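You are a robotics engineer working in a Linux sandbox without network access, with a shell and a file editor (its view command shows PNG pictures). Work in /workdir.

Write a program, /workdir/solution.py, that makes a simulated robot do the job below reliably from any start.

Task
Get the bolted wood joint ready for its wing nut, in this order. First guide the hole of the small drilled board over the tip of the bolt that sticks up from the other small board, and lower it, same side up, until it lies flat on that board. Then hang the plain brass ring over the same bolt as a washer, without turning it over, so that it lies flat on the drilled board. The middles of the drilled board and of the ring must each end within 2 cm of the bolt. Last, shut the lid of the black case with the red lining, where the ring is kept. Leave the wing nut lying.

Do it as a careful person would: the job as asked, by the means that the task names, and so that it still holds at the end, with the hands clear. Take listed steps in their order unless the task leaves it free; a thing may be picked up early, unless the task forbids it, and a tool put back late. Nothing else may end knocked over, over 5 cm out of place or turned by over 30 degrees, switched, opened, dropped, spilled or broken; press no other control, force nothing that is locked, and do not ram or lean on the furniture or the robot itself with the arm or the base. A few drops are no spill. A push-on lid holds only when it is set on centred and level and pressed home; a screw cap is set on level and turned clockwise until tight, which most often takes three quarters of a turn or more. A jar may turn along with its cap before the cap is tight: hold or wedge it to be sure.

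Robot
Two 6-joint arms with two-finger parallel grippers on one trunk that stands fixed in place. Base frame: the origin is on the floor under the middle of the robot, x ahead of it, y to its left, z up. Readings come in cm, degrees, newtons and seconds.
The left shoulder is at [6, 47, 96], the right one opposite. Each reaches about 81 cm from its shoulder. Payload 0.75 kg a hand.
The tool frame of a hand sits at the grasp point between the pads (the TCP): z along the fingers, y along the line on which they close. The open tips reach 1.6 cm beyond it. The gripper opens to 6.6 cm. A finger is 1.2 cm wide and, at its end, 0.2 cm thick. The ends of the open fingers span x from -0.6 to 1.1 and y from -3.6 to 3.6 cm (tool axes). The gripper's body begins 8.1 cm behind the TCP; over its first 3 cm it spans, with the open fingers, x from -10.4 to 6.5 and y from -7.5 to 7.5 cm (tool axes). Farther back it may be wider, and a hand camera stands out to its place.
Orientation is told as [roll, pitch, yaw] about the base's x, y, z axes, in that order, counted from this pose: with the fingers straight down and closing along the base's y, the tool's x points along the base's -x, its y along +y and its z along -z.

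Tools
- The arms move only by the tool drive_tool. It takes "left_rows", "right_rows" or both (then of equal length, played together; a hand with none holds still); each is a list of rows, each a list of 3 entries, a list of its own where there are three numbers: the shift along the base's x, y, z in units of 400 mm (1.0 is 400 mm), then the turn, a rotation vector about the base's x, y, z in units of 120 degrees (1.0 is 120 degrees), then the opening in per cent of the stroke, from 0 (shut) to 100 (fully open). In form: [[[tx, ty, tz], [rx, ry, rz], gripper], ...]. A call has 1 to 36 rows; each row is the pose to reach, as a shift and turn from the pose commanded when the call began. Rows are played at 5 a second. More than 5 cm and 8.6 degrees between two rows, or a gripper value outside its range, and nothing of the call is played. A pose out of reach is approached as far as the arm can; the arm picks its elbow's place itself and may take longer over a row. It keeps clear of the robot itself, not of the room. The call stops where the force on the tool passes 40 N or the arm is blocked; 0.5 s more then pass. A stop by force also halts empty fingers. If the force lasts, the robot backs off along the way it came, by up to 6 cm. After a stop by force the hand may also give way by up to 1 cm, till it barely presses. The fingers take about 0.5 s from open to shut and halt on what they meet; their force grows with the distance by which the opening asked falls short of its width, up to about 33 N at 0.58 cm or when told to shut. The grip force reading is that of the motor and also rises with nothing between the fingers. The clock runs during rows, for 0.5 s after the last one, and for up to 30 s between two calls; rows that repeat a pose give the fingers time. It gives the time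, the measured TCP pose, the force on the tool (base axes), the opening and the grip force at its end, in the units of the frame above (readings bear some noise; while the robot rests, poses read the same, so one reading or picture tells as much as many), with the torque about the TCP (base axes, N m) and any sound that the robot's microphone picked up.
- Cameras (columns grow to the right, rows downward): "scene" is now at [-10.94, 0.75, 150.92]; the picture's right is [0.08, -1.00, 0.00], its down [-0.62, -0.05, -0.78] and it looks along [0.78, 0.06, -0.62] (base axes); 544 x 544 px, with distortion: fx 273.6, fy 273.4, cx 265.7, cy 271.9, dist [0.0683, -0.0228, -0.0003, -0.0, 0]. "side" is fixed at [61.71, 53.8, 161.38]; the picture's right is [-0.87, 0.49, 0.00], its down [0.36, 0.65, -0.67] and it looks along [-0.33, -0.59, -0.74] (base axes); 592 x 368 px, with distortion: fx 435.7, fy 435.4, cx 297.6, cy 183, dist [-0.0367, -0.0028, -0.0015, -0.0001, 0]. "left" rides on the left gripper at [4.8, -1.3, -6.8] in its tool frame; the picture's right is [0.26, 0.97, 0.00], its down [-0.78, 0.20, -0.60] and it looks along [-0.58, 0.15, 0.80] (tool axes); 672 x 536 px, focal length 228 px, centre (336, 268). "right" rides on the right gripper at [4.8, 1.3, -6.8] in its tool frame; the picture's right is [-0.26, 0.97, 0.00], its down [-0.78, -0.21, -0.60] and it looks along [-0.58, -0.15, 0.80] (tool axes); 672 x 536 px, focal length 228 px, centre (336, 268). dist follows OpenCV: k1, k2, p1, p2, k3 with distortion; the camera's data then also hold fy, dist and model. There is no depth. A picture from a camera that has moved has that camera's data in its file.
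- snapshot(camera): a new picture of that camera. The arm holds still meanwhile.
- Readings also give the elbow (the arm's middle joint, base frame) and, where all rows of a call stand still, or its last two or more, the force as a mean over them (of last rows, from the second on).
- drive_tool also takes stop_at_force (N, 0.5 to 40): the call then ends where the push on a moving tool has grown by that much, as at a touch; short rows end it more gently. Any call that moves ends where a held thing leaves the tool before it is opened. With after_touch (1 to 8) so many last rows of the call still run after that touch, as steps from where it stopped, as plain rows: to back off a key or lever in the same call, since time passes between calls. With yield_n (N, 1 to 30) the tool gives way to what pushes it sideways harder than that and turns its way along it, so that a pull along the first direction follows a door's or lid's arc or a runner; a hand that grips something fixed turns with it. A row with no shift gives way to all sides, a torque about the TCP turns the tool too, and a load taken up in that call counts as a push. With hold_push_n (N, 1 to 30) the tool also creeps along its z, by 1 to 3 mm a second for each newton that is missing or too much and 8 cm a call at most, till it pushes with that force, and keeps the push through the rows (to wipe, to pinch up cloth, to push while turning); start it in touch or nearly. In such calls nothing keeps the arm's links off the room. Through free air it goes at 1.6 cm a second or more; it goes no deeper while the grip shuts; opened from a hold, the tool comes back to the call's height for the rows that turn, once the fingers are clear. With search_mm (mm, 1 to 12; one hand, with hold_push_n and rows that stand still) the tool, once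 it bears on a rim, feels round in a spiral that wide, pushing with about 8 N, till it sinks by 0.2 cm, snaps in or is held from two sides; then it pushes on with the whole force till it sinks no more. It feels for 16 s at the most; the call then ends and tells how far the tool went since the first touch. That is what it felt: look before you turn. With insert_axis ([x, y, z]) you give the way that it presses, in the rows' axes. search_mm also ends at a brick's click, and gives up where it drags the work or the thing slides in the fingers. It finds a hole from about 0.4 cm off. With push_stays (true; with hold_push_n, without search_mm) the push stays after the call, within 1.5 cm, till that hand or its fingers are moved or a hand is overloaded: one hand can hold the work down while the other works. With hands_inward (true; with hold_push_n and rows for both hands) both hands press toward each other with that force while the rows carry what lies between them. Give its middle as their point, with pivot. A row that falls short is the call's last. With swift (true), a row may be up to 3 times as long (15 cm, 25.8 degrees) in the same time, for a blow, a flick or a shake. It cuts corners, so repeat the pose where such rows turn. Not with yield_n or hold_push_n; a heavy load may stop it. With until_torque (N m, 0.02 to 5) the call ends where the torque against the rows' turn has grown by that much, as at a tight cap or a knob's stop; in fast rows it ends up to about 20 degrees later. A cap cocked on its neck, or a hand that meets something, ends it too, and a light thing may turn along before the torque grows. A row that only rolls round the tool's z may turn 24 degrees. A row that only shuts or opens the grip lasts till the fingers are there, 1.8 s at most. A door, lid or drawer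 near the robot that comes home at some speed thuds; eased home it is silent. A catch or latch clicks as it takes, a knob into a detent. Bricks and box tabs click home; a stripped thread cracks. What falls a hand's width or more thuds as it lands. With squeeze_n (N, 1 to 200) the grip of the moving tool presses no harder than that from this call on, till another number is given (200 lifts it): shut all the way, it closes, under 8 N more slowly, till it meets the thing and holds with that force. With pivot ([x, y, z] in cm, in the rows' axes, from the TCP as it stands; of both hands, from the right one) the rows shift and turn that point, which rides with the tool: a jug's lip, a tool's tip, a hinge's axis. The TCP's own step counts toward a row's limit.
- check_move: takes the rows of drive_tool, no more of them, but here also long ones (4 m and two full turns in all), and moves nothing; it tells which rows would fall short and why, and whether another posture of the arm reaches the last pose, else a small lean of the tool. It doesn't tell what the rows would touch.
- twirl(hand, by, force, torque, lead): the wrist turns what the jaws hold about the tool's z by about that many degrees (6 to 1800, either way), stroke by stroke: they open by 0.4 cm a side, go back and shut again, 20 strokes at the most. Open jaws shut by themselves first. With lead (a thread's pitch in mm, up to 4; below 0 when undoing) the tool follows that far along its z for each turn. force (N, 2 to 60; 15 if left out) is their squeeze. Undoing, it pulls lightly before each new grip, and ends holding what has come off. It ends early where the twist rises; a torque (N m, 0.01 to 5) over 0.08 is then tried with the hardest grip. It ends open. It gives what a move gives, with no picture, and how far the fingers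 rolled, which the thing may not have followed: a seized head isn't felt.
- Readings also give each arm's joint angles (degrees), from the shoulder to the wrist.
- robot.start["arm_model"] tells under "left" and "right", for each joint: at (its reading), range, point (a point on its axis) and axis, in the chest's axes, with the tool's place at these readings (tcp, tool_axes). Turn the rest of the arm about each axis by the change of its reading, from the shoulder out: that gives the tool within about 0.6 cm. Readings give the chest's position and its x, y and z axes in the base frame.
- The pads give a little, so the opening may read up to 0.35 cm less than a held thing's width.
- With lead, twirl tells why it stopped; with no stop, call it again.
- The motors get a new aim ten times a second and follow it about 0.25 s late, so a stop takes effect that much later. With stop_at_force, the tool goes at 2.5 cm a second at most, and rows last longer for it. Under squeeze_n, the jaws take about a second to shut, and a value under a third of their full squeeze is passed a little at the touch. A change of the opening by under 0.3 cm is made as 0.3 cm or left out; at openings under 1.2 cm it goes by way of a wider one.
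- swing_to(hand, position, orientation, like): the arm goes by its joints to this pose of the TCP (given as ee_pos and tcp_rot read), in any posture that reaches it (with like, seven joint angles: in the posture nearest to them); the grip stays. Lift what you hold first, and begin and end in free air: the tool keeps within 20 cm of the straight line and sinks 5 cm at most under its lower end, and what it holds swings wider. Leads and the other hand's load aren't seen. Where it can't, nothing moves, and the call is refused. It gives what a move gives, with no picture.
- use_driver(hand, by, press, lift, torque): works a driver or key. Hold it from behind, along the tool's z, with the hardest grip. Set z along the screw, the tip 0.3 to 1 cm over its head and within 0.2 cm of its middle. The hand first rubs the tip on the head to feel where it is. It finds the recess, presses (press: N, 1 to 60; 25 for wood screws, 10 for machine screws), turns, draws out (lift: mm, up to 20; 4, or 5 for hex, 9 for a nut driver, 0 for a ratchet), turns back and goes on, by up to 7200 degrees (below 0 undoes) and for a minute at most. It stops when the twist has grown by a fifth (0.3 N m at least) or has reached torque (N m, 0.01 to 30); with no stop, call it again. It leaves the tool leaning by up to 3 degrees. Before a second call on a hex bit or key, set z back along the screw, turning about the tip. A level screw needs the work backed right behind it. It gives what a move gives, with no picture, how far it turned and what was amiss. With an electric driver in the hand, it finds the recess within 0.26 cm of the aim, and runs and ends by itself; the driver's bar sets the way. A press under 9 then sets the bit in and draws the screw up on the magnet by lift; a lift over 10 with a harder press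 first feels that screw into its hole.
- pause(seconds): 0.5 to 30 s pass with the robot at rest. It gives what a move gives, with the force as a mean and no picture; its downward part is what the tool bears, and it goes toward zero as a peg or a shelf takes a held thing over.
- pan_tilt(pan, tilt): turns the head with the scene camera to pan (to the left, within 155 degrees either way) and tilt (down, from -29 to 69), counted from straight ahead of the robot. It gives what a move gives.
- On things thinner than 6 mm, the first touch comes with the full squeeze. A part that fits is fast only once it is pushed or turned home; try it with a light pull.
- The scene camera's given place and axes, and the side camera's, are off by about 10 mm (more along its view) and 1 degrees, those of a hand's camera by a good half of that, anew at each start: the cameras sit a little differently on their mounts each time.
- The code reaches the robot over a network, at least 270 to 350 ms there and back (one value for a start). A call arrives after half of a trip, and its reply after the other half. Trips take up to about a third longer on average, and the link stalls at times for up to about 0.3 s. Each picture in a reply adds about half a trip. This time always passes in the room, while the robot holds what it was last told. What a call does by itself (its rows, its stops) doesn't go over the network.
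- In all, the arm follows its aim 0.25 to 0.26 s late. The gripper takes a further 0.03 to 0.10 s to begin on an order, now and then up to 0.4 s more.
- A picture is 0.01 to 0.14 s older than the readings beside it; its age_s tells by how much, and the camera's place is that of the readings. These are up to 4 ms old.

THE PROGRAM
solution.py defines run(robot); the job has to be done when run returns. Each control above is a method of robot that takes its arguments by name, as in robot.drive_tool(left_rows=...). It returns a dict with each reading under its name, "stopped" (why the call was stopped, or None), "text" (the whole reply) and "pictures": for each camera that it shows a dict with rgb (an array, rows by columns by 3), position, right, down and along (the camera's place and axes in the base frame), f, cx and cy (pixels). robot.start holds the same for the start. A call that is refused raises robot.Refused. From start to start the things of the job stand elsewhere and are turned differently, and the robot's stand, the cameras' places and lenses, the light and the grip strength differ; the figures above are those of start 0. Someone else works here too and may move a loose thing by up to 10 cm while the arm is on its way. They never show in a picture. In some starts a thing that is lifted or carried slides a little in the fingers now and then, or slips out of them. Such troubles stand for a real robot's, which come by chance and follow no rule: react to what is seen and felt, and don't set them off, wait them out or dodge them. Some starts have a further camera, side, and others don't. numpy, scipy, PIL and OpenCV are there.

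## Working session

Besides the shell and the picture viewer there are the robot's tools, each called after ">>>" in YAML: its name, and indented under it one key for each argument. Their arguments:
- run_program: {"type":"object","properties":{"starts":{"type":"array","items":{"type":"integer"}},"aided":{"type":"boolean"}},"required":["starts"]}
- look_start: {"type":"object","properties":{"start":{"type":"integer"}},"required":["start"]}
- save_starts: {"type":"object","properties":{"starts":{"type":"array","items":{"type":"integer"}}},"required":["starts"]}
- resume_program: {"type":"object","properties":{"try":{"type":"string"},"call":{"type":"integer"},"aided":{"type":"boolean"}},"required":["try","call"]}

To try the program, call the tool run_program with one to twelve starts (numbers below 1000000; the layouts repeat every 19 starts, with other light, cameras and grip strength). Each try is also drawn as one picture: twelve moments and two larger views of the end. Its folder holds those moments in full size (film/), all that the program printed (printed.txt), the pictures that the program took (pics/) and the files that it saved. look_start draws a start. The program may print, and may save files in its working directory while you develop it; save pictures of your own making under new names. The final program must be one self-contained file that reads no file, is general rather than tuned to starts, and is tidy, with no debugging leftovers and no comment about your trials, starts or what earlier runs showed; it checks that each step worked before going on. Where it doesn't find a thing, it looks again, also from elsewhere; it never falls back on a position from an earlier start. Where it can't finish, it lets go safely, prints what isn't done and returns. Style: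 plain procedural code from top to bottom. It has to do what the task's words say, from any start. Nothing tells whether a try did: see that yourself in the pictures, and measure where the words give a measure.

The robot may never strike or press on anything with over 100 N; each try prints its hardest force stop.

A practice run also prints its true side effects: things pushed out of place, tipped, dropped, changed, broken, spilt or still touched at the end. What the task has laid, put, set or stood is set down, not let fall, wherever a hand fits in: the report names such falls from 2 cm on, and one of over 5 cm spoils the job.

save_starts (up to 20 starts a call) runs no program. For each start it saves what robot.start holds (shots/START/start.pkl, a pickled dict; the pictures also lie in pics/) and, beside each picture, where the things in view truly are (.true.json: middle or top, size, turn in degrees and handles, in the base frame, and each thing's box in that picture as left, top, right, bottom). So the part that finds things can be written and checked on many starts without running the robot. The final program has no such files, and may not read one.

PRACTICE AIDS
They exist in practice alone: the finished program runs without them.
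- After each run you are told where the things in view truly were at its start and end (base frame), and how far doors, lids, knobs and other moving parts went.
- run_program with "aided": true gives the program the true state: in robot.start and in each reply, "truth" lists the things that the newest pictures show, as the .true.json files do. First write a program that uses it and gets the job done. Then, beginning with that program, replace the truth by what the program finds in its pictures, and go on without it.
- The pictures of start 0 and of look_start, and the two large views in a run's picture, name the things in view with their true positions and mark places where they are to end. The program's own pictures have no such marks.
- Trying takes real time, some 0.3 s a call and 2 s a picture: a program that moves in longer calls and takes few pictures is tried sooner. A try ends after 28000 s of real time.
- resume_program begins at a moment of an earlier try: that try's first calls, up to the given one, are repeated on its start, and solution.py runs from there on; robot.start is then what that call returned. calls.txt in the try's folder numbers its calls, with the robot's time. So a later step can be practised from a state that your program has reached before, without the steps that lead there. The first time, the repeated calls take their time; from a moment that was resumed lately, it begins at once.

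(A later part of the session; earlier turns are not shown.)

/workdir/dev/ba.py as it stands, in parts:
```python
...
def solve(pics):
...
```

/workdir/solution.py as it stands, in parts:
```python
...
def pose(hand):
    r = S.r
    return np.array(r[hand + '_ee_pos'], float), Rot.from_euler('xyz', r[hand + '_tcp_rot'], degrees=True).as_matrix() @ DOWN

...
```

```bash
cd /workdir; cat > dev/p1_motion.py <<'E'
from types import SimpleNamespace

import cv2
import numpy as np
from scipy.ndimage import gaussian_filter1d
from scipy.optimize import least_squares
from scipy.spatial.transform import Rotation

UP = np.array([0.0, 0.0, 1.0])
FINGERS_DOWN = np.diag([-1.0, 1.0, -1.0])
JOINTS = [0, 1, 3, 4, 5, 6]
PLAY = np.array([0.22, 1.0, 0.35, 0.25, 0.2, 0.25])   # degrees by which friction holds each joint back
RUN_IN = np.array([1.0, 3.4, 1.6, 1.4, 1.2, 1.4])     # degrees that surely take up that play


class Trouble(Exception):
    """A step cannot be finished."""


# ---------------------------------------------------------------- geometry

def turn(vector):
    return Rotation.from_rotvec(vector, degrees=True).as_matrix()


def turn_between(start, end):
    return Rotation.from_matrix(end @ start.T).as_rotvec(degrees=True)


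def level(heading):
    return np.array([np.cos(np.radians(heading)), np.sin(np.radians(heading)), 0.0])


def bearing(vector):
    return np.degrees(np.arctan2(vector[1], vector[0]))


def length(vector):
    return np.linalg.norm(vector, axis=-1)


def attitude(heading, lean, spin=0.0):
    """Tool axes with the fingers leaning toward heading; a spin of 180 puts the camera on top."""
    return turn(UP * heading) @ turn([0, -lean, 0]) @ FINGERS_DOWN @ turn(UP * spin)


# ---------------------------------------------------------------- arms

def make_arm(robot, name):
    model = robot.start["arm_model"][name]
    chest, axes = np.array(robot.start["chest position"]), np.array(robot.start["chest axes"])
    arm = SimpleNamespace(
        robot=robot, name=name, grip=100, slack=np.zeros(6), skew=np.eye(3), mount=np.zeros(3), bench=None,
        zero=np.array(model["at"])[JOINTS], limits=np.array(model["range"])[JOINTS],
        points=np.array(model["point"])[JOINTS] @ axes + chest, axes=np.array(model["axis"])[JOINTS] @ axes,
        tcp=np.array(model["tcp"]) @ axes + chest,
        tool=Rotation.from_matrix((np.array(model["tool_axes"]) @ axes).T).as_matrix())
    arm.shoulder = arm.points[1]
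    take_readings(arm, robot.start)
    return arm


def forward(arm, q):
    """Tool position, tool axes and Jacobian at the joint angles q."""
    R, shift, axes, points = np.eye(3), np.zeros(3), [], []
    for axis, point, step in zip(arm.axes, arm.points, turn(arm.axes * (q - arm.zero)[:, None])):
        axes.append(R @ axis)
        points.append(R @ point + shift)
        shift = shift + R @ (point - step @ point)
        R = R @ step
    p = R @ arm.tcp + shift
    return p, R @ arm.tool, np.vstack([np.radians(np.cross(axes, p - np.array(points))).T, np.transpose(axes)])


def inverse(arm, p, R, q):
    """Joint angles near q for a tool pose, or None where it is out of reach."""
    for _ in range(40):
        at, axes, jacobian = forward(arm, q)
        error = np.r_[p - at, turn_between(axes, R)]
        if length(error) < 0.002:
            return q if np.all((q > arm.limits[:, 0]) & (q < arm.limits[:, 1])) else None
        step = np.linalg.solve(jacobian.T @ jacobian + 1e-5 * np.eye(6), jacobian.T @ error)
        q = q + step * min(1.0, 15 / np.abs(step).max())
    return None


def take_readings(arm, reply):
    arm.reply = reply
    arm.p = np.array(reply[arm.name + "_ee_pos"], float)
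    read = Rotation.from_euler("xyz", reply[arm.name + "_tcp_rot"], degrees=True).as_matrix() @ FINGERS_DOWN
    q = np.array(reply[arm.name + "_joint angles"], float)[JOINTS]
    finer = inverse(arm, arm.p, read, q)
    arm.q = q if finer is None or np.abs(finer - q).max() > 1 else finer
    arm.R = arm.skew @ read
    arm.opening = reply[arm.name + "_opening"]


def play(arm, commands, **options):
    """Drives through a list of joint commands; tells whether all of them were played."""
    here = arm.q + arm.slack
    for first in range(0, len(commands), 36):
        p0, R0, _ = forward(arm, here)
        rows = []
        for here in commands[first:first + 36]:
            p, R, _ = forward(arm, here)
            rows.append([((p - p0) / 40).tolist(), (turn_between(R0, R) / 120).tolist(), float(arm.grip)])
        take_readings(arm, arm.robot.drive_tool(**{arm.name + "_rows": rows}, **options))
        if arm.reply["stopped"]:
            arm.slack = np.zeros(6)
            return False
    return True


def line(arm, p, R, step):
    """Joint angles along the straight way to a pose."""
    p0, R0, _ = forward(arm, arm.q)
    swing = turn_between(R0, arm.skew.T @ R)
    count = int(np.ceil(max(length(p - p0) / step, length(swing) / (2.2 * step), 1)))
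    path = [arm.q]
    for share in np.arange(1, count + 1) / count:
        path.append(inverse(arm, p0 + share * (p - p0), turn(share * swing) @ R0, path[-1]))
        if path[-1] is None:
            raise Trouble(f"the {arm.name} arm does not reach {np.round(p, 1).tolist()}")
    return path


def go(arm, p=None, R=None, step=2.0, rest=0, **options):
    """Moves straight to a pose, leading each joint by its play; tells whether it went unhindered."""
    path = line(arm, arm.p if p is None else np.array(p, float), arm.R if R is None else R, step)
    slack, commands = arm.slack, []
    for before, q in zip(path, path[1:]):
        slack = np.clip(slack + 12 * (q - before), -PLAY, PLAY)
        commands.append(q + slack)
    done = play(arm, commands + commands[-1:] * rest, **options)
    if done:
        arm.slack = slack
    return done


def settle(arm, p, R, way=-UP):
    """Runs in to a near pose with every joint coming from the side from which it will go on along way."""
    q = line(arm, p, R, 2.0)[-1]
    sense = np.sign(np.linalg.solve(forward(arm, q)[2], np.r_[way, 0, 0, 0]))
    here, end = arm.q + arm.slack, q + sense * PLAY
    back = end - sense * RUN_IN
    done = play(arm, [(here + back) / 2, back, back, back, (back + end) / 2, end, end, end])
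    if done:
        arm.slack = sense * PLAY
    return done


def grip(arm, opening, **options):
    arm.grip = opening
    play(arm, [arm.q + arm.slack] * 4, **options)
E
cat > dev/dbg.py <<'E'


import pickle, time
PICS = []
np.set_printoptions(precision=2, suppress=True, linewidth=220)
def snap(arm, tag='', cam=None):
    cam = cam or arm.name
    r = arm.robot.snapshot(camera=cam)
    p = dict(r['pictures'][cam]); p['cam'] = cam; p['tag'] = tag
    p['read'] = {k: v for k, v in r.items() if k != 'pictures'}
    p['last'] = {k: v for k, v in arm.reply.items() if k != 'pictures'}
    PICS.append(p)
    return p
def dump(robot):
    pickle.dump(dict(pics=PICS, start={k: v for k, v in robot.start.items() if k != 'pictures'}), open('data.pkl', 'wb'))
    del PICS[:]
E
cat > dev/exp2.py <<'E'

def mv(arm,p,R,f=None):
    (f or go)(arm,np.array(p,float),R)
    print(arm.name,(f or go).__name__,np.array(p,float),'err',arm.p-p,turn_between(R,arm.R),'q',arm.q.round(0),arm.reply['stopped'] or '')
def truth(p,n):
    return np.array([t['centre'] for t in p['read']['truth'] if t['name']==n][0])
def run(robot):
    L,Rt=make_arm(robot,'left'),make_arm(robot,'right')
    try:
        mv(Rt,[22,-30,116],attitude(0,0))
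        mv(L,[34,14,110],attitude(0,10,90))
        R=attitude(0,30,180)
        for p in ([36,11,103],[36,16,103],[40,13,100]):
            mv(L,p,R); s=snap(L,'survey')
        hole=truth(s,'drilled board')
        for p in ([hole[0]-4,hole[1]-2,94],[hole[0]-1,hole[1],88.5]):
            mv(L,p,R); s=snap(L,'board')
        for d in ([0,0,0],[0,0,0],[.1,0,0],[0,.1,0],[-.3,-.2,.1]):
            mv(L,np.array(p)+d,R,settle); s=snap(L,'settle'); print(s['position'])
        bolt=truth(s,'board with bolt')
        mv(L,L.p+[0,0,4],R)
        R=attitude(-15,30,180)
        for p in ([bolt[0]-6,bolt[1]+5,93],[bolt[0]-3,bolt[1]+1,91]):
            mv(L,p,R); s=snap(L,'bolt')
        for g in (70,40,0,100):
            grip(L,g); snap(L,'open'); print(L.opening)
        mv(L,[30,22,104],attitude(0,20,180))
        ring=truth(snap(L,'',cam='scene'),'brass ring')
        h=bearing(ring-Rt.shoulder); R=attitude(h,35)
        for d,side in ((24,0),(20,4),(12,0),(6,0),(3,0)):
            mv(Rt,ring+[0,0,1]-d*R[:,2]+side*R[:,1],R); snap(Rt,'ring')
        mv(Rt,ring+[0,0,1]-20*R[:,2],R)
        R=attitude(20,20)
        mv(Rt,ring+[-4,-2,18],R); snap(Rt,'lid')
        mv(Rt,ring+[6,-2,21],R); snap(Rt,'lid')
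    finally:
        dump(robot)
E
cat dev/p1_motion.py dev/dbg.py dev/exp2.py > solution.py
```

```text
(no output)
```

>>> run_program:
  starts: [0,3,5,9]
  aided: true

```text
start 0: the program ran to its end; ended at 80 s after 52 calls; force stops 0; side effects: none; picture: runs/003_start0/film.png
truly, at the start (base frame, cm): drilled board middle [39.1, 24.4, 80.9], turned -90.0 degrees; board with bolt middle [44.4, 6.4, 83.1], turned 22.0 degrees; brass ring middle [37.9, -10.3, 85.4], turned -90.0 degrees; red-lined case lid middle [52.7, -15.4, 92.2], turned to 104.0 degrees (shut 0.0, open 104.0); cleaner spray trigger middle [41.7, -30.1, 102.6], turned to -0.0 degrees (shut 0.0, open 22.0); buffing pad middle [37.9, -10.3, 82.9], turned -90.0 degrees; weed control spray trigger middle [50.9, -29.5, 102.6], turned to -0.0 degrees (shut 0.0, open 22.0); cleaner spray bottle middle [39.3, -32.8, 93.5], turned -132.0 degrees; red-lined case middle [42.0, -14.8, 82.5], turned -93.0 degrees; coiled black cable middle [43.8, -18.4, 81.6]; weed control spray bottle middle [48.5, -32.2, 93.5], turned -132.0 degrees; glue bottle cap middle [30.8, -48.3, 91.1], turned -150.0 degrees; wing nut middle [57.0, 13.0, 81.0], turned -90.0 degrees; small screwdriver middle [52.7, 31.2, 82.0], turned -2.0 degrees; glue bottle middle [30.8, -48.3, 86.2], turned -150.0 degrees; smoked plastic case lid middle [69.9, -12.2, 104.3], turned to -0.0 degrees (shut 0.0, open 100.0)
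truly, at the end (base frame, cm): drilled board middle [39.1, 24.4, 80.9], turned -90.0 degrees; board with bolt middle [45.3, 14.0, 83.1], turned 21.0 degrees; brass ring middle [37.9, -10.3, 85.4], turned -90.0 degrees; red-lined case lid middle [52.7, -15.4, 92.2], turned to 104.0 degrees (shut 0.0, open 104.0); cleaner spray trigger middle [41.7, -30.1, 102.6], turned to -0.0 degrees (shut 0.0, open 22.0); weed control spray trigger middle [50.9, -29.5, 102.6], turned to -0.0 degrees (shut 0.0, open 22.0); buffing pad middle [37.9, -10.3, 82.9], turned -90.0 degrees; red-lined case middle [42.0, -14.8, 82.5], turned -93.0 degrees; coiled black cable middle [43.8, -18.4, 81.6]; smoked plastic case lid middle [69.9, -12.2, 104.3], turned to -0.0 degrees (shut 0.0, open 100.0); smoked plastic case middle [70.0, -12.2, 101.0], turned -90.0 degrees; weed control spray bottle middle [48.5, -32.2, 93.5], turned -132.0 degrees; cleaner spray bottle middle [39.3, -32.8, 93.5], turned -132.0 degrees; clear storage box lid middle [73.5, -16.5, 99.0], turned to -0.0 degrees (shut 0.0, open 100.0); small screwdriver middle [52.7, 31.2, 82.0], turned -2.0 degrees; parts organiser lid middle [70.3, -11.8, 87.8], turned to -0.0 degrees (shut 0.0, open 92.0)
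truly, parts that move: red-lined case lid turns from 0 (shut) to 104 (open) degrees: 104 at the start, 104 to 104 on the way, 104 at the end; cleaner spray trigger turns from 0 (shut) to 22 (open) degrees: -0 at the start, -0 to -0 on the way, -0 at the end; weed control spray trigger turns from 0 (shut) to 22 (open) degrees: -0 at the start, -0 to -0 on the way, -0 at the end; smoked plastic case lid turns from 0 (shut) to 100 (open) degrees: -0 at the start, -0 to -0 on the way, -0 at the end; pliers handle turns from 0 (shut) to 30 (open) degrees: 0 at the start, 0 to 0 on the way, 0 at the end; parts organiser lid turns from 0 (shut) to 92 (open) degrees: -0 at the start, -0 to -0 on the way, -0 at the end; clear storage box lid turns from 0 (shut) to 100 (open) degrees: -0 at the start, -0 to -0 on the way, -0 at the end
01 -0.03] [ 0.36  2.2  -0.21] q [  61.   11.   86.  -26.   71. -114.] 
left go [ 36.  16. 103.] err [0.14 0.   0.25] [ 0.17  0.2  -0.1 ] q [  57.    3.   97.  -27.   66. -115.] 
left go [ 40.  13. 100.] err [-0.1   0.36 -0.29] [ 0.26  0.1  -0.15] q [  55.   12.   91.  -28.   61. -115.] 
left go [35.1 22.4 94. ] err [ 0.04 -0.13  0.55] [-0.6  -0.2   0.25] q [  52.   -2.  121.  -33.   46. -107.] 
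left go [38.1 24.4 88.5] err [-0.31  0.07 -0.11] [-0.17 -0.1   0.2 ] q [  46.    5.  126.  -40.   34. -103.] 
left settle [38.1 24.4 88.5] err [ 0.1   0.01 -0.12] [ 0.17  0.1  -0.3 ] q [  45.    6.  125.  -40.   34. -104.] 
[38.82 25.57 96.61]
left settle [38.1 24.4 88.5] err [-0.1  -0.05  0.11] [-0.09 -0.1  -0.15] q [  46.    5.  125.  -40.   34. -104.] 
[38.62 25.59 96.84]
left settle [38.2 24.4 88.5] err [ 0.03 -0.01 -0.02] [-0.17 -0.1  -0.  ] q [  45.    6.  125.  -40.   34. -104.] 
[38.84 25.65 96.69]
left settle [38.1 24.5 88.5] err [ 0.04 -0.02 -0.04] [ 0.  -0.  -0.3] q [  45.    5.  125.  -40.   34. -104.] 
[38.74 25.71 96.66]
left settle [37.8 24.2 88.6] err [0.01 0.08 0.06] [0.17 0.3  0.5 ] q [  46.    5.  125.  -39.   35. -104.] 
[38.47 25.49 96.88]
left go [37.81 24.28 92.66] err [ 0.    0.13 -0.18] [0.35 0.3  0.1 ] q [  46.    1.  122.  -33.   41. -112.] 
left go [38.4 11.4 93. ] err [-0.17 -0.01 -0.39] [ 0.03  0.1  -0.4 ] q [  56.   14.  103.  -28.   43. -122.] 
left go [41.4  7.4 91. ] err [ 0.    0.12 -0.13] [-0.25  0.07  0.05] q [  55.   24.   91.  -27.   44. -124.] 
4.61
2.6
0.0
6.55
left go [ 30.  22. 104.] err [-0.01 -0.43  0.81] [-0.56 -0.6  -0.21] q [  56.  -10.  106.  -17.   73. -120.] 
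right go [ 28.87 -20.69 106.06] err [-0.08 -0.1  -0.57] [-0.35  0.96  0.05] q [ 49. -23. 120.   1.  48.  -1.] 
right go [ 27.35 -16.33 102.78] err [ 0.09 -0.01  0.04] [-0.08 -0.25  0.24] q [ 58. -17. 121.  -8.  42.  13.] 
right go [ 33.38 -15.49  96.23] err [-0.21 -0.13 -0.15] [ 0.09  0.25 -0.01] q [ 49.  -5. 122.   0.  28.  -0.] 
right go [ 35.64 -12.9   91.31] err [-0.   -0.17 -0.28] [-0.15  0.13  0.11] q [ 49.   7. 119.   1.  19.  -1.] 
right go [ 36.77 -11.6   88.86] err [-0.19  0.03  0.01] [-0.2   0.07 -0.04] q [ 49.  12. 117.  -1.  16.   1.] 
right go [ 30.37 -18.96 102.78] err [0.42 0.26 0.31] [ 0.61 -0.21 -0.11] q [ 49. -17. 121.   1.  41.  -1.] 
right go [ 33.9 -12.3 103.4] err [-0.1   0.03 -0.26] [-0.67 -0.35  0.33] q [ 57.   6.  90. -13.  68.  40.] 
right go [ 43.9 -12.3 106.4] err [ 0.03  0.07 -0.33] [-0.35  0.41 -0.07] q [46. 19. 66. -9. 77. 26.]

start 3: the program ran to its end; ended at 74 s after 52 calls; force stops 0; side effects: none; picture: runs/003_start3/film.png
truly, at the start (base frame, cm): drilled board middle [37.3, 19.0, 80.9], turned -90.0 degrees; board with bolt middle [39.6, 4.6, 83.1], turned -95.0 degrees; brass ring middle [37.9, -15.3, 85.4], turned -90.0 degrees; red-lined case lid middle [52.7, -20.4, 92.2], turned to 104.0 degrees (shut 0.0, open 104.0); cleaner spray trigger middle [41.7, -35.1, 102.6], turned to -0.0 degrees (shut 0.0, open 22.0); weed control spray trigger middle [50.9, -34.5, 102.6], turned to -0.0 degrees (shut 0.0, open 22.0); cleaner spray bottle middle [39.3, -37.8, 93.5], turned -132.0 degrees; buffing pad middle [37.9, -15.3, 82.9], turned -90.0 degrees; weed control spray bottle middle [48.5, -37.2, 93.5], turned -132.0 degrees; red-lined case middle [42.0, -19.8, 82.5], turned -93.0 degrees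; coiled black cable middle [43.8, -23.4, 81.6]; glue bottle cap middle [30.8, -53.3, 91.1], turned -150.0 degrees; wing nut middle [57.0, 8.0, 81.0], turned -90.0 degrees; small screwdriver middle [52.7, 26.2, 82.0], turned -2.0 degrees; smoked plastic case lid middle [69.9, -17.2, 104.3], turned to -0.0 degrees (shut 0.0, open 100.0); pliers handle middle [48.7, 28.6, 80.4], turned to 0.0 degrees (shut 0.0, open 30.0)
truly, at the end (base frame, cm): drilled board middle [37.3, 19.0, 80.9], turned -90.0 degrees; board with bolt middle [46.7, -0.6, 83.1], turned -96.0 degrees; brass ring middle [37.9, -15.3, 85.4], turned -90.0 degrees; red-lined case lid middle [52.7, -20.4, 92.2], turned to 104.0 degrees (shut 0.0, open 104.0); cleaner spray trigger middle [41.7, -35.1, 102.6], turned to -0.0 degrees (shut 0.0, open 22.0); weed control spray trigger middle [50.9, -34.5, 102.6], turned to -0.0 degrees (shut 0.0, open 22.0); buffing pad middle [37.9, -15.3, 82.9], turned -90.0 degrees; red-lined case middle [42.0, -19.8, 82.5], turned -93.0 degrees; coiled black cable middle [43.8, -23.4, 81.6]; weed control spray bottle middle [48.5, -37.2, 93.5], turned -132.0 degrees; smoked plastic case lid middle [69.9, -17.2, 104.3], turned to -0.0 degrees (shut 0.0, open 100.0); cleaner spray bottle middle [39.3, -37.8, 93.5], turned -132.0 degrees; smoked plastic case middle [70.0, -17.2, 101.0], turned -90.0 degrees; clear storage box lid middle [73.5, -21.5, 99.0], turned to -0.0 degrees (shut 0.0, open 100.0); small screwdriver middle [52.7, 26.2, 82.0], turned -2.0 degrees; pliers handle middle [48.7, 28.6, 80.4], turned to 0.0 degrees (shut 0.0, open 30.0)
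truly, parts that move: red-lined case lid turns from 0 (shut) to 104 (open) degrees: 104 at the start, 104 to 104 on the way, 104 at the end; cleaner spray trigger turns from 0 (shut) to 22 (open) degrees: -0 at the start, -0 to -0 on the way, -0 at the end; weed control spray trigger turns from 0 (shut) to 22 (open) degrees: -0 at the start, -0 to -0 on the way, -0 at the end; smoked plastic case lid turns from 0 (shut) to 100 (open) degrees: -0 at the start, -0 to -0 on the way, -0 at the end; pliers handle turns from 0 (shut) to 30 (open) degrees: 0 at the start, 0 to 0 on the way, 0 at the end; parts organiser lid turns from 0 (shut) to 92 (open) degrees: -0 at the start, -0 to -0 on the way, -0 at the end; clear storage box lid turns from 0 (shut) to 100 (open) degrees: -0 at the start, -0 to -0 on the way, -0 at the end
7.  97. -39.] 
left go [ 36.  11. 103.] err [-0.24 -0.01 -0.04] [0.44 2.1  0.04] q [  61.   11.   86.  -26.   71. -114.] 
left go [ 36.  16. 103.] err [0.13 0.13 0.41] [-0.  -0.1 -0.3] q [  57.    2.   97.  -27.   65. -115.] 
left go [ 40.  13. 100.] err [-0.37  0.26 -0.6 ] [ 0.17 -0.   -0.3 ] q [  55.   12.   92.  -28.   61. -115.] 
left go [33.3 17.  94. ] err [ 0.11 -0.44  0.41] [-0.6  -0.2   0.25] q [  60.    5.  113.  -34.   51. -101.] 
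left go [36.3 19.  88.5] err [0.1  0.32 0.02] [0.09 0.1  0.35] q [ 54.  10. 119. -39.  40. -98.] 
left settle [36.3 19.  88.5] err [-0.08  0.12 -0.02] [ 0.  -0.  -0.2] q [ 54.  10. 119. -39.  39. -98.] 
[36.88 20.46 96.7 ]
left settle [36.3 19.  88.5] err [-0.12 -0.19 -0.07] [-0.09 -0.1  -0.15] q [ 54.  10. 118. -40.  40. -97.] 
[36.8  20.17 96.64]
left settle [36.4 19.  88.5] err [0.18 0.05 0.23] [0.17 0.1  0.2 ] q [ 54.  10. 118. -39.  40. -99.] 
[37.2  20.39 96.97]
left settle [36.3 19.1 88.5] err [-0.13 -0.03 -0.18] [ 0.   0.3 -0.2] q [ 54.  10. 119. -39.  39. -98.] 
[36.88 20.42 96.53]
left settle [36.  18.8 88.6] err [-0.22  0.16  0.06] [ 0.09 -0.3   0.05] q [ 55.  10. 119. -40.  40. -97.] 
[36.37 20.29 96.9 ]
left go [35.78 18.96 92.66] err [ 0.1  -0.18 -0.11] [-0.17  0.3   0.  ] q [  55.    6.  115.  -34.   46. -104.] 
left go [40.7  4.4 93. ] err [-0.24  0.07 -0.58] [0.19 0.36 0.05] q [  58.   27.   83.  -26.   51. -124.] 
left go [43.7  0.4 91. ] err [ 0.12  0.19 -0.33] [0.33 0.22 0.05] q [  57.   38.   67.  -24.   55. -127.] 
4.6
2.61
0.0
6.59
left go [ 30.  22. 104.] err [ 0.27 -0.28  1.08] [-0.46 -1.2   0.12] q [  56.  -10.  106.  -18.   73. -120.] 
right go [ 28.13 -25.   106.06] err [-0.2  -0.23 -0.13] [-0.15  0.27 -0.04] q [ 45. -31. 126.   0.  51.  -0.] 
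right go [ 26.94 -20.54 102.78] err [-0.07  0.05 -0.46] [-0.61  0.38  0.29] q [ 55. -24. 127.  -9.  43.  15.] 
right go [ 33.02 -20.15  96.23] err [-0.06 -0.15 -0.06] [ 0.02  0.44 -0.37] q [ 45. -11. 129.   0.  28.  -0.] 
right go [ 35.46 -17.72  91.31] err [-0.18 -0.09 -0.22] [ 0.03 -0.26  0.49] q [ 45.   1. 128.   0.  17.  -1.] 
right go [ 36.68 -16.51  88.86] err [-0.01 -0.22 -0.17] [ 0.   -0.   -0.29] q [ 45.   7. 125.  -0.  13.   0.] 
right go [ 29.76 -23.38 102.78] err [0.25 0.63 0.58] [ 0.33 -0.1   0.62] q [ 45. -24. 126.   1.  43.  -1.] 
right go [ 33.9 -17.3 103.4] err [-0.01 -0.33 -0.49] [-1.09 -0.29 -0.61] q [ 52.  -2. 100. -13.  66.  36.] 
right go [ 43.9 -17.3 106.4] err [ 0.12  0.09 -0.27] [ 0.06  0.66 -0.1 ] q [41. 12. 76. -7. 73. 22.]

start 5: the program ran to its end; ended at 78 s after 52 calls; force stops 0; side effects: none; picture: runs/003_start5/film.png
truly, at the start (base frame, cm): drilled board middle [35.3, 15.3, 80.9], turned -90.0 degrees; board with bolt middle [34.0, -1.9, 83.1], turned 5.0 degrees; brass ring middle [32.9, -15.3, 85.4], turned -90.0 degrees; red-lined case lid middle [47.7, -20.4, 92.2], turned to 104.0 degrees (shut 0.0, open 104.0); cleaner spray trigger middle [36.7, -35.1, 102.6], turned to -0.0 degrees (shut 0.0, open 22.0); weed control spray trigger middle [45.9, -34.5, 102.6], turned to -0.0 degrees (shut 0.0, open 22.0); cleaner spray bottle middle [34.3, -37.8, 93.5], turned -132.0 degrees; weed control spray bottle middle [43.5, -37.2, 93.5], turned -132.0 degrees; buffing pad middle [32.9, -15.3, 82.9], turned -90.0 degrees; coiled black cable middle [38.8, -23.4, 81.6]; red-lined case middle [37.0, -19.8, 82.5], turned -93.0 degrees; smoked plastic case lid middle [64.9, -17.2, 104.3], turned to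 -0.0 degrees (shut 0.0, open 100.0); smoked plastic case middle [65.0, -17.2, 101.0], turned -90.0 degrees; glue bottle cap middle [26.1, -53.3, 91.1], turned -152.0 degrees; clear storage box lid middle [68.5, -21.5, 99.0], turned to -0.0 degrees (shut 0.0, open 100.0); tape roll middle [65.5, -27.5, 90.2], turned -90.0 degrees
truly, at the end (base frame, cm): drilled board middle [35.3, 15.3, 80.9], turned -90.0 degrees; board with bolt middle [41.3, -2.5, 83.1], turned 5.0 degrees; brass ring middle [32.9, -15.3, 85.4], turned -90.0 degrees; red-lined case lid middle [47.7, -20.4, 92.2], turned to 104.0 degrees (shut 0.0, open 104.0); cleaner spray trigger middle [36.7, -35.1, 102.6], turned to -0.0 degrees (shut 0.0, open 22.0); weed control spray trigger middle [45.9, -34.5, 102.6], turned to -0.0 degrees (shut 0.0, open 22.0); buffing pad middle [32.9, -15.3, 82.9], turned -90.0 degrees; red-lined case middle [37.0, -19.8, 82.5], turned -93.0 degrees; coiled black cable middle [38.8, -23.4, 81.6]; smoked plastic case lid middle [64.9, -17.2, 104.3], turned to -0.0 degrees (shut 0.0, open 100.0); smoked plastic case middle [65.0, -17.2, 101.0], turned -90.0 degrees; weed control spray bottle middle [43.5, -37.2, 93.5], turned -132.0 degrees; cleaner spray bottle middle [34.3, -37.8, 93.5], turned -132.0 degrees; small screwdriver middle [47.7, 26.2, 82.0], turned -2.0 degrees; pliers handle middle [43.7, 28.6, 80.4], turned to 0.0 degrees (shut 0.0, open 30.0); pliers middle [43.5, 30.5, 80.4], turned -12.0 degrees
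truly, parts that move: red-lined case lid turns from 0 (shut) to 104 (open) degrees: 104 at the start, 104 to 104 on the way, 104 at the end; cleaner spray trigger turns from 0 (shut) to 22 (open) degrees: -0 at the start, -0 to -0 on the way, -0 at the end; weed control spray trigger turns from 0 (shut) to 22 (open) degrees: -0 at the start, -0 to -0 on the way, -0 at the end; smoked plastic case lid turns from 0 (shut) to 100 (open) degrees: -0 at the start, -0 to -0 on the way, -0 at the end; clear storage box lid turns from 0 (shut) to 100 (open) degrees: -0 at the start, -0 to -0 on the way, -0 at the end; pliers handle turns from 0 (shut) to 30 (open) degrees: 0 at the start, 0 to 0 on the way, 0 at the end; parts organiser lid turns from 0 (shut) to 92 (open) degrees: -0 at the start, -0 to -0 on the way, -0 at the end
.  96. -38.] 
left go [ 36.  11. 103.] err [-0.21  0.    0.02] [ 0.36  2.2  -0.21] q [  60.   11.   86.  -26.   71. -114.] 
left go [ 36.  16. 103.] err [0.11 0.   0.19] [ 0.17  0.2  -0.3 ] q [  57.    3.   97.  -27.   65. -115.] 
left go [ 40.  13. 100.] err [-0.13  0.3  -0.33] [ 0.09  0.2  -0.05] q [  55.   12.   91.  -28.   61. -115.] 
left go [31.3 13.3 94. ] err [-0.03 -0.1   0.31] [ 0.17 -0.5   0.2 ] q [ 66.   8. 108. -34.  56. -96.] 
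left go [34.3 15.3 88.5] err [-0.07  0.18 -0.04] [-0.43 -0.2   0.25] q [ 60.  13. 115. -39.  43. -93.] 
left settle [34.3 15.3 88.5] err [ 0.12  0.12 -0.07] [ 0.09  0.1  -0.05] q [ 60.  13. 114. -39.  44. -94.] 
[35.17 16.76 96.68]
left settle [34.3 15.3 88.5] err [-0.1  -0.03  0.07] [ 0.   0.2 -0.2] q [ 60.  13. 114. -38.  44. -94.] 
[34.96 16.62 96.8 ]
left settle [34.4 15.3 88.5] err [ 0.01 -0.08  0.01] [ 0.  -0.2  0.1] q [ 60.  13. 114. -39.  44. -93.] 
[35.11 16.61 96.75]
left settle [34.3 15.4 88.5] err [0.02 0.08 0.03] [-0.09 -0.1  -0.15] q [ 60.  13. 114. -39.  44. -94.] 
[35.03 16.83 96.75]
left settle [34.  15.1 88.6] err [-0.04 -0.05  0.05] [0.17 0.2  0.2 ] q [ 61.  13. 113. -38.  45. -94.] 
[34.72 16.39 96.88]
left go [33.96 15.05 92.65] err [ 0.07 -0.16 -0.04] [ 0.   0.1 -0.1] q [ 61.   9. 110. -34.  50. -99.] 
left go [28.   3.1 93. ] err [-0.08  0.09 -0.33] [0.41 0.2  0.1 ] q [  73.   20.   94.  -32.   54. -105.] 
left go [31.  -0.9 91. ] err [ 0.04  0.17 -0.25] [-0.08  0.02 -0.05] q [  71.   29.   83.  -31.   54. -109.] 
4.59
2.59
0.0
6.56
left go [ 30.  22. 104.] err [-0.1  -0.36  0.88] [-0.75 -0.4  -0.18] q [  56.  -10.  106.  -17.   73. -121.] 
right go [ 23.99 -25.8  106.06] err [-0.13 -0.19  0.  ] [ 0.15  0.63 -0.08] q [ 49. -38. 130.   1.  54.  -1.] 
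right go [ 22.43 -21.46 102.78] err [ 0.06 -0.02 -0.33] [-0.64  0.33  0.3 ] q [ 61. -31. 132.  -9.  45.  16.] 
right go [ 28.45 -20.55  96.23] err [-0.13 -0.08 -0.15] [-0.15  0.13 -0.28] q [ 50. -18. 135.  -1.  28.   1.] 
right go [ 30.67 -17.92  91.31] err [-0.17 -0.21 -0.15] [ 0.03  0.19 -0.07] q [ 50.  -5. 134.   0.  16.  -0.] 
right go [ 31.79 -16.61  88.86] err [-0.11  0.04 -0.01] [ 0.12 -0.32  0.3 ] q [ 50.   1. 132.  -0.  11.   0.] 
right go [ 25.48 -24.05 102.78] err [0.48 0.21 0.41] [ 0.38 -0.32 -0.28] q [ 49. -31. 131.   0.  44.  -0.] 
right go [ 28.9 -17.3 103.4] err [-0.08  0.08 -0.44] [-0.83 -0.2   0.39] q [ 59.  -6. 106. -14.  66.  43.] 
right go [ 38.9 -17.3 106.4] err [-0.04  0.12 -0.25] [ 0.01  0.53 -0.23] q [46.  5. 86. -9. 72. 28.]

start 9: the program ran to its end; ended at 82 s after 52 calls; force stops 0; side effects: none; picture: runs/003_start9/film.png
truly, at the start (base frame, cm): drilled board middle [55.5, 15.3, 80.9], turned -90.0 degrees; board with bolt middle [46.2, 0.6, 83.1], turned 58.0 degrees; brass ring middle [42.9, -15.3, 85.4], turned -90.0 degrees; red-lined case lid middle [57.7, -20.4, 92.2], turned to 104.0 degrees (shut 0.0, open 104.0); cleaner spray trigger middle [46.7, -35.1, 102.6], turned to -0.0 degrees (shut 0.0, open 22.0); hand drill crank middle [48.6, 59.2, 84.9], turned to 0.0 degrees (shut 0.0, open 360.0); right case latch middle [41.0, 84.4, 87.2], turned to 140.0 degrees (shut 0.0, open 140.0); hand drill chuck middle [45.8, 63.5, 81.7], turned to 0.0 degrees (shut 0.0, open 360.0); flaring tool middle [51.9, 69.7, 82.5], turned 97.0 degrees; buffing pad middle [42.9, -15.3, 82.9], turned -90.0 degrees; weed control spray trigger middle [55.9, -34.5, 102.6], turned to -0.0 degrees (shut 0.0, open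 22.0); cleaner spray bottle middle [44.3, -37.8, 93.5], turned -132.0 degrees; hand drill middle [48.0, 50.6, 81.8], turned 100.0 degrees; drill cord middle [47.0, 78.5, 79.4]; red-lined case middle [47.0, -19.8, 82.5], turned -93.0 degrees; coiled black cable middle [48.8, -23.4, 81.6]
truly, at the end (base frame, cm): drilled board middle [55.5, 15.3, 80.9], turned -90.0 degrees; board with bolt middle [46.2, 0.6, 83.1], turned 58.0 degrees; brass ring middle [42.9, -15.3, 85.4], turned -90.0 degrees; red-lined case lid middle [57.7, -20.4, 92.2], turned to 104.0 degrees (shut 0.0, open 104.0); cleaner spray trigger middle [46.7, -35.1, 102.6], turned to -0.0 degrees (shut 0.0, open 22.0); weed control spray trigger middle [55.9, -34.5, 102.6], turned to -0.0 degrees (shut 0.0, open 22.0); buffing pad middle [42.9, -15.3, 82.9], turned -90.0 degrees; red-lined case middle [47.0, -19.8, 82.5], turned -93.0 degrees; coiled black cable middle [48.8, -23.4, 81.6]; smoked plastic case lid middle [74.9, -17.1, 104.3], turned to -0.0 degrees (shut 0.0, open 100.0); weed control spray bottle middle [53.5, -37.2, 93.5], turned -132.0 degrees; smoked plastic case middle [75.0, -17.1, 101.0], turned -90.0 degrees; cleaner spray bottle middle [44.3, -37.8, 93.5], turned -132.0 degrees; clear storage box lid middle [78.5, -21.5, 99.0], turned to -0.0 degrees (shut 0.0, open 100.0); parts organiser lid middle [75.3, -16.8, 87.8], turned to -0.0 degrees (shut 0.0, open 92.0); tape roll middle [75.5, -27.5, 90.2], turned -90.0 degrees
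truly, parts that move: red-lined case lid turns from 0 (shut) to 104 (open) degrees: 104 at the start, 104 to 104 on the way, 104 at the end; cleaner spray trigger turns from 0 (shut) to 22 (open) degrees: -0 at the start, -0 to -0 on the way, -0 at the end; hand drill crank turns from 0 (shut) to 360 (open) degrees: 0 at the start, 0 to 0 on the way, 0 at the end; right case latch turns from 0 (shut) to 140 (open) degrees: 140 at the start, 140 to 140 on the way, 140 at the end; hand drill chuck turns from 0 (shut) to 360 (open) degrees: 0 at the start, 0 to 0 on the way, 0 at the end; weed control spray trigger turns from 0 (shut) to 22 (open) degrees: -0 at the start, -0 to -0 on the way, -0 at the end; pliers handle turns from 0 (shut) to 30 (open) degrees: 0 at the start, 0 to 0 on the way, 0 at the end; oilstone box lid turns from 0 (shut) to 108 (open) degrees: 108 at the start, 108 to 108 on the way, 108 at the end
02] [ 0.01  2.1  -0.3 ] q [  60.   11.   86.  -26.   70. -114.] 
left go [ 36.  16. 103.] err [0.11 0.09 0.29] [ 0.09  0.3  -0.05] q [  57.    3.   97.  -27.   66. -115.] 
left go [ 40.  13. 100.] err [-0.17  0.34 -0.43] [ 0.35  0.1  -0.  ] q [  55.   12.   92.  -28.   61. -115.] 
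left go [51.5 13.3 94. ] err [-0.17  0.01 -0.33] [-0.35  0.3   0.1 ] q [  43.   30.   76.  -25.   54. -125.] 
left go [54.5 15.3 88.5] err [ 0.13 -0.07  0.23] [-0.26 -0.2   0.05] q [  39.   35.   77.  -26.   47. -126.] 
left settle [54.5 15.3 88.5] err [ 0.03  0.05 -0.1 ] [-0.09  0.1  -0.05] q [  39.   35.   77.  -26.   47. -126.] 
[55.36 16.66 96.62]
left settle [54.5 15.3 88.5] err [-0.05  0.06  0.  ] [ 0.17 -0.1   0.  ] q [  40.   35.   77.  -26.   47. -126.] 
[55.29 16.65 96.74]
left settle [54.6 15.3 88.5] err [ 0.06  0.   -0.04] [0.09 0.1  0.15] q [  39.   35.   77.  -26.   47. -126.] 
[55.48 16.61 96.64]
left settle [54.5 15.4 88.5] err [-0.02 -0.06  0.02] [ 0.  -0.1  0.1] q [  39.   35.   77.  -26.   47. -126.] 
[55.32 16.68 96.75]
left settle [54.2 15.1 88.6] err [-0.01  0.03  0.04] [-0.09 -0.2  -0.05] q [  40.   35.   78.  -26.   47. -126.] 
[54.99 16.46 96.86]
left go [54.19 15.13 92.64] err [-0.06 -0.05 -0.62] [ 0.35  1.   -0.1 ] q [  40.   33.   74.  -23.   53. -130.] 
left go [40.2  5.6 93. ] err [ 0.18 -0.22  0.45] [-0.59 -0.88 -0.  ] q [  58.   24.   86.  -27.   49. -123.] 
left go [43.2  1.6 91. ] err [-0.18  0.51 -0.12] [ 0.19  0.36 -0.05] q [  57.   35.   73.  -25.   52. -126.] 
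4.59
2.61
0.0
6.6
left go [ 30.  22. 104.] err [ 0.07 -0.38  1.09] [-0.47 -0.8   0.03] q [  56.  -10.  106.  -18.   73. -120.] 
right go [ 32.46 -24.27 106.06] err [-0.05 -0.14 -0.5 ] [-0.27  0.82  0.16] q [ 40. -23. 120.   1.  48.  -1.] 
right go [ 31.59 -19.74 102.78] err [-0.09  0.   -0.07] [-0.38 -0.19  0.05] q [ 50. -17. 121.  -8.  42.  14.] 
right go [ 37.68 -19.79  96.23] err [-0.08 -0.2  -0.17] [ 0.06  0.18 -0.15] q [ 40.  -5. 122.   0.  27.  -0.] 
right go [ 40.29 -17.54  91.31] err [-0.18  0.05 -0.08] [-0.13  0.15  0.23] q [ 41.   7. 119.   0.  20.  -0.] 
right go [ 41.59 -16.42  88.86] err [ 0.11 -0.15  0.  ] [ 0.06  0.05 -0.21] q [ 40.  12. 117.   0.  16.  -0.] 
right go [ 34.2  -22.78 102.78] err [0.24 0.33 0.3 ] [ 0.27 -0.69  0.16] q [ 41. -17. 121.  -0.  41.   0.] 
right go [ 38.9 -17.3 103.4] err [-0.03 -0.02 -0.36] [-0.56 -0.1   0.1 ] q [ 46.   5.  92. -10.  66.  29.] 
right go [ 48.9 -17.3 106.4] err [ 0.09  0.04 -0.22] [ 0.24  0.72 -0.23] q [37. 20. 64. -5. 77. 17.]
```

```bash
cd /workdir; cat > dev/an3.py <<'E'
import pickle,sys,re; sys.path[:0]=['.','dev']
from ba import *
DOWN=np.diag([-1.,1,-1])
for run in sys.argv[1:]:
    D=pickle.load(open(run+'/data.pkl','rb'))
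    pics=[p for p in D['pics'] if p['cam']=='left'][:12]
    V,X,cnt=solve(pics)
    for i,(p,v,x) in enumerate(zip(pics,V,X)):
        e=p['last']; R=Rot.from_euler('xyz',e['left_tcp_rot'],degrees=True).as_matrix()@DOWN
        print(i,p['tag'],v['c'],'dc',x[:3],'rot',x[3:],cnt[i],'cam in tool',(v['c']-e['left_ee_pos'])@R,e['left_joint angles'])
E
python3 dev/an3.py runs/003_start3 runs/003_start0 | sed 's/  */ /g'; cat runs/003_start3/calls.txt | sed -n 12,22p
```

```text
median res 0.21601608492255764
0 survey [ 36.71 12.24 111.16] dc [-0.27 -0.4 0.29] rot [-1.53 0.04 0.28] 682 cam in tool [ 4.67 -1.31 -6.79] [60.5, 11.3, 0.0, 85.6, -25.8, 70.8, -113.6]
1 survey [ 36.73 17.59 111.62] dc [-0.34 -0.35 0.28] rot [-1.61 -0.08 0.25] 645 cam in tool [ 4.63 -1.46 -6.81] [56.9, 2.4, 0.0, 97.2, -27.5, 65.3, -115.1]
2 survey [ 40.32 14.57 107.63] dc [-0.24 -0.3 0.27] rot [-1.68 0.06 0.31] 778 cam in tool [ 4.7 -1.34 -6.78] [55.0, 12.1, 0.0, 92.1, -28.1, 60.6, -114.7]
3 board [ 34. 18.04 102.61] dc [-0.38 -0.28 0.2 ] rot [-1.53 0.28 0.41] 1246 cam in tool [ 4.65 -1.39 -6.8 ] [60.2, 4.4, 0.0, 112.8, -33.6, 51.4, -100.7]
4 board [37.05 20.66 96.71] dc [-0.37 -0.16 0.12] rot [-1.61 0.26 0.55] 1048 cam in tool [ 4.65 -1.35 -6.77] [53.7, 9.9, 0.0, 118.7, -39.3, 39.8, -97.8]
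5 settle [36.88 20.46 96.7 ] dc [-0.39 -0.16 0.14] rot [-1.61 0.29 0.54] 1040 cam in tool [ 4.68 -1.34 -6.79] [54.0, 9.9, 0.0, 118.8, -39.4, 39.5, -97.9]
6 settle [36.8 20.17 96.64] dc [-0.38 -0.16 0.16] rot [-1.57 0.33 0.56] 1051 cam in tool [ 4.65 -1.35 -6.8 ] [54.4, 10.2, 0.0, 118.5, -39.7, 39.6, -97.2]
7 settle [37.2 20.39 96.97] dc [-0.34 -0.16 0.14] rot [-1.62 0.29 0.56] 1087 cam in tool [ 4.65 -1.36 -6.83] [53.7, 10.1, 0.0, 117.8, -38.7, 40.3, -98.8]
8 settle [36.88 20.42 96.53] dc [-0.39 -0.17 0.13] rot [-1.6 0.26 0.57] 1017 cam in tool [ 4.68 -1.35 -6.78] [54.0, 10.1, 0.0, 118.7, -39.2, 39.4, -97.9]
9 settle [36.37 20.29 96.9 ] dc [-0.38 -0.16 0.12] rot [-1.59 0.32 0.51] 974 cam in tool [ 4.67 -1.34 -6.81] [54.9, 9.5, 0.0, 119.0, -39.9, 40.2, -96.5]
10 bolt [ 41.47 5.44 100.61] dc [-0.27 -0.29 0.21] rot [-1.56 0.05 0.42] 880 cam in tool [ 4.68 -1.21 -6.76] [58.1, 27.0, 0.0, 83.0, -26.1, 50.6, -123.6]
11 bolt [44.81 1.62 98.87] dc [-0.22 -0.36 0.22] rot [-1.54 -0.02 0.37] 600 cam in tool [ 4.66 -1.29 -6.78] [57.3, 38.3, 0.0, 66.8, -24.4, 54.7, -127.0]
median res 0.2608922332088923
0 survey [ 36.63 12.14 111.19] dc [-0.1 -0.94 -0.81] rot [ 1.68 -2.52 -1.97] 559 cam in tool [ 4.66 -1.2 -6.83] [60.6, 11.2, 0.0, 85.8, -25.7, 70.6, -113.8]
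1 survey [ 36.76 17.35 111.46] dc [ 0.01 -0.96 -0.75] rot [ 1.94 -2.47 -2.05] 558 cam in tool [ 4.61 -1.38 -6.81] [56.9, 2.9, 0.0, 96.9, -27.3, 65.5, -115.1]
2 survey [ 40.57 14.52 107.93] dc [ 0.03 -0.96 -0.83] rot [ 1.93 -2.35 -2.26] 762 cam in tool [ 4.67 -1.2 -6.79] [54.6, 12.2, 0.0, 91.3, -27.8, 61.2, -115.3]
3 board [ 35.63 23.66 102.71] dc [ 0.03 -1.04 -0.87] rot [ 1.87 -2.14 -2.83] 1162 cam in tool [ 4.54 -1.3 -6.82] [52.2, -2.2, 0.0, 120.9, -33.0, 46.4, -107.4]
4 board [38.45 25.77 96.49] dc [-0.01 -1.02 -1.1 ] rot [ 1.75 -1.84 -3.33] 876 cam in tool [ 4.64 -1.27 -6.68] [45.9, 5.2, 0.0, 125.8, -40.5, 33.7, -102.7]
5 settle [38.82 25.57 96.61] dc [ 0.02 -1.05 -1.08] rot [ 1.79 -1.77 -3.31] 925 cam in tool [ 4.63 -1.19 -6.83] [45.5, 5.8, 0.0, 124.9, -39.6, 33.9, -104.6]
6 settle [38.62 25.59 96.84] dc [ 0.02 -1.05 -1.07] rot [ 1.76 -1.75 -3.3 ] 946 cam in tool [ 4.66 -1.23 -6.81] [45.8, 5.3, 0.0, 125.1, -39.7, 34.1, -104.0]
7 settle [38.84 25.65 96.69] dc [ 0.03 -1.05 -1.07] rot [ 1.77 -1.73 -3.3 ] 929 cam in tool [ 4.65 -1.24 -6.8 ] [45.5, 5.7, 0.0, 124.9, -39.9, 33.8, -103.9]
8 settle [38.74 25.71 96.66] dc [ 0.04 -1.04 -1.06] rot [ 1.8 -1.76 -3.31] 952 cam in tool [ 4.61 -1.23 -6.8 ] [45.4, 5.5, 0.0, 125.2, -39.8, 33.7, -104.3]
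9 settle [38.47 25.49 96.88] dc [ 0.02 -1.03 -1.06] rot [ 1.75 -1.75 -3.3 ] 920 cam in tool [ 4.65 -1.23 -6.8 ] [46.2, 5.3, 0.0, 124.8, -39.1, 35.1, -103.8]
10 bolt [ 39.2 12.3 100.83] dc [-0.19 -1.11 -1.01] rot [ 1.52 -2.47 -2.82] 671 cam in tool [ 4.7 -1.13 -6.78] [55.6, 14.5, 0.0, 102.6, -28.3, 42.8, -122.2]
11 bolt [42.41 8.51 99.09] dc [-0.19 -1.12 -1.05] rot [ 1.53 -2.45 -2.77] 238 cam in tool [ 4.74 -1.18 -6.76] [55.0, 24.3, 0.0, 90.8, -27.2, 44.2, -123.6]
12 20.3 s snapshot
13 22.9 s drive_tool
14 23.2 s snapshot
15 25.7 s drive_tool
16 26.0 s snapshot
17 28.6 s drive_tool
18 28.8 s snapshot
19 31.4 s drive_tool
20 31.7 s snapshot
21 34.2 s drive_tool
22 34.5 s snapshot
```

```bash
cd /workdir; cat > dev/exp3.py <<'E'

def run(robot):
    L,Rt=make_arm(robot,'left'),make_arm(robot,'right')
    F=open('log.txt','w')
    go(Rt,[22,-30,116],attitude(0,0))
    go(L,[34,14,110],attitude(0,10,90))
    R=attitude(-10,30,180); p=np.array([45,6,94.])
    go(L,p,R); go(L,p,R,rest=3)
    q0=L.q.copy()
    def raw(dqs):
        p0,R0,_=forward(L,q0+raw.at); rows=[]
        for d in dqs:
            a,B,_=forward(L,q0+d); rows.append([((a-p0)/40).tolist(),(turn_between(R0,B)/120).tolist(),100])
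        raw.at=dqs[-1]
        take_readings(L,robot.drive_tool(left_rows=rows))
        print('cmd',dqs[-1],'q',L.q-q0,'p',L.p-p,file=F)
    raw.at=np.zeros(6)
    s=np.array([1,1,1,-1,-1,1.])
    for n in (2,6):
        print('runin',n,file=F)
        for k in range(5):
            raw([-s*RUN_IN/2]+[-s*RUN_IN]*3+[-s*RUN_IN*(1-i/n) for i in range(1,n+1)]+[s*0]*3)
    print('rest',file=F)
    for k in range(3): raw([s*0]*5)
    print('stairs',file=F)
    for k in list(range(1,11))+list(range(9,-21,-1)):
        raw([s*k*np.array([.05,.12,.07,.07,.07,.07])]*3)
    F.close()
E
cat dev/p1_motion.py dev/dbg.py dev/exp3.py > solution.py
```

```text
(no output)
```

>>> run_program:
  starts: [3]

```text
start 3: the program ran to its end; ended at 105 s after 57 calls; force stops 0; side effects: none; picture: runs/004_start3/film.png
truly, at the start (base frame, cm): drilled board middle [37.3, 19.0, 80.9], turned -90.0 degrees; board with bolt middle [39.6, 4.6, 83.1], turned -95.0 degrees; brass ring middle [37.9, -15.3, 85.4], turned -90.0 degrees; red-lined case lid middle [52.7, -20.4, 92.2], turned to 104.0 degrees (shut 0.0, open 104.0); cleaner spray trigger middle [41.7, -35.1, 102.6], turned to -0.0 degrees (shut 0.0, open 22.0); weed control spray trigger middle [50.9, -34.5, 102.6], turned to -0.0 degrees (shut 0.0, open 22.0); cleaner spray bottle middle [39.3, -37.8, 93.5], turned -132.0 degrees; buffing pad middle [37.9, -15.3, 82.9], turned -90.0 degrees; weed control spray bottle middle [48.5, -37.2, 93.5], turned -132.0 degrees; red-lined case middle [42.0, -19.8, 82.5], turned -93.0 degrees; coiled black cable middle [43.8, -23.4, 81.6]; glue bottle cap middle [30.8, -53.3, 91.1], turned -150.0 degrees; wing nut middle [57.0, 8.0, 81.0], turned -90.0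 degrees; small screwdriver middle [52.7, 26.2, 82.0], turned -2.0 degrees; smoked plastic case lid middle [69.9, -17.2, 104.3], turned to -0.0 degrees (shut 0.0, open 100.0); pliers handle middle [48.7, 28.6, 80.4], turned to 0.0 degrees (shut 0.0, open 30.0)
truly, at the end (base frame, cm): drilled board middle [37.3, 19.0, 80.9], turned -90.0 degrees; board with bolt middle [39.6, 4.6, 83.1], turned -95.0 degrees; brass ring middle [37.9, -15.3, 85.4], turned -90.0 degrees; red-lined case lid middle [52.7, -20.4, 92.2], turned to 104.0 degrees (shut 0.0, open 104.0); wing nut middle [57.0, 8.0, 81.0], turned -90.0 degrees; 30 mm bolt middle [63.3, -1.9, 80.9], turned -115.0 degrees; cleaner spray trigger middle [41.7, -35.1, 102.6], turned to -0.0 degrees (shut 0.0, open 22.0); small screwdriver middle [52.7, 26.2, 82.0], turned -2.0 degrees; buffing pad middle [37.9, -15.3, 82.9], turned -90.0 degrees; bent chrome tube middle [57.7, 25.3, 81.1], turned -106.0 degrees; pliers handle middle [48.7, 28.6, 80.4], turned to 0.0 degrees (shut 0.0, open 30.0); pliers middle [48.5, 30.5, 80.4], turned -12.0 degrees; red-lined case middle [42.0, -19.8, 82.5], turned -93.0 degrees; weed control spray trigger middle [50.9, -34.5, 102.6], turned to -0.0 degrees (shut 0.0, open 22.0); coiled black cable middle [43.8, -23.4, 81.6]; cleaner spray bottle middle [39.3, -37.8, 93.5], turned -132.0 degrees
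truly, parts that move: red-lined case lid turns from 0 (shut) to 104 (open) degrees: 104 at the start, 104 to 104 on the way, 104 at the end; cleaner spray trigger turns from 0 (shut) to 22 (open) degrees: -0 at the start, -0 to -0 on the way, -0 at the end; weed control spray trigger turns from 0 (shut) to 22 (open) degrees: -0 at the start, -0 to -0 on the way, -0 at the end; smoked plastic case lid turns from 0 (shut) to 100 (open) degrees: -0 at the start, -0 to -0 on the way, -0 at the end; pliers handle turns from 0 (shut) to 30 (open) degrees: 0 at the start, 0 to 0 on the way, 0 at the end
```

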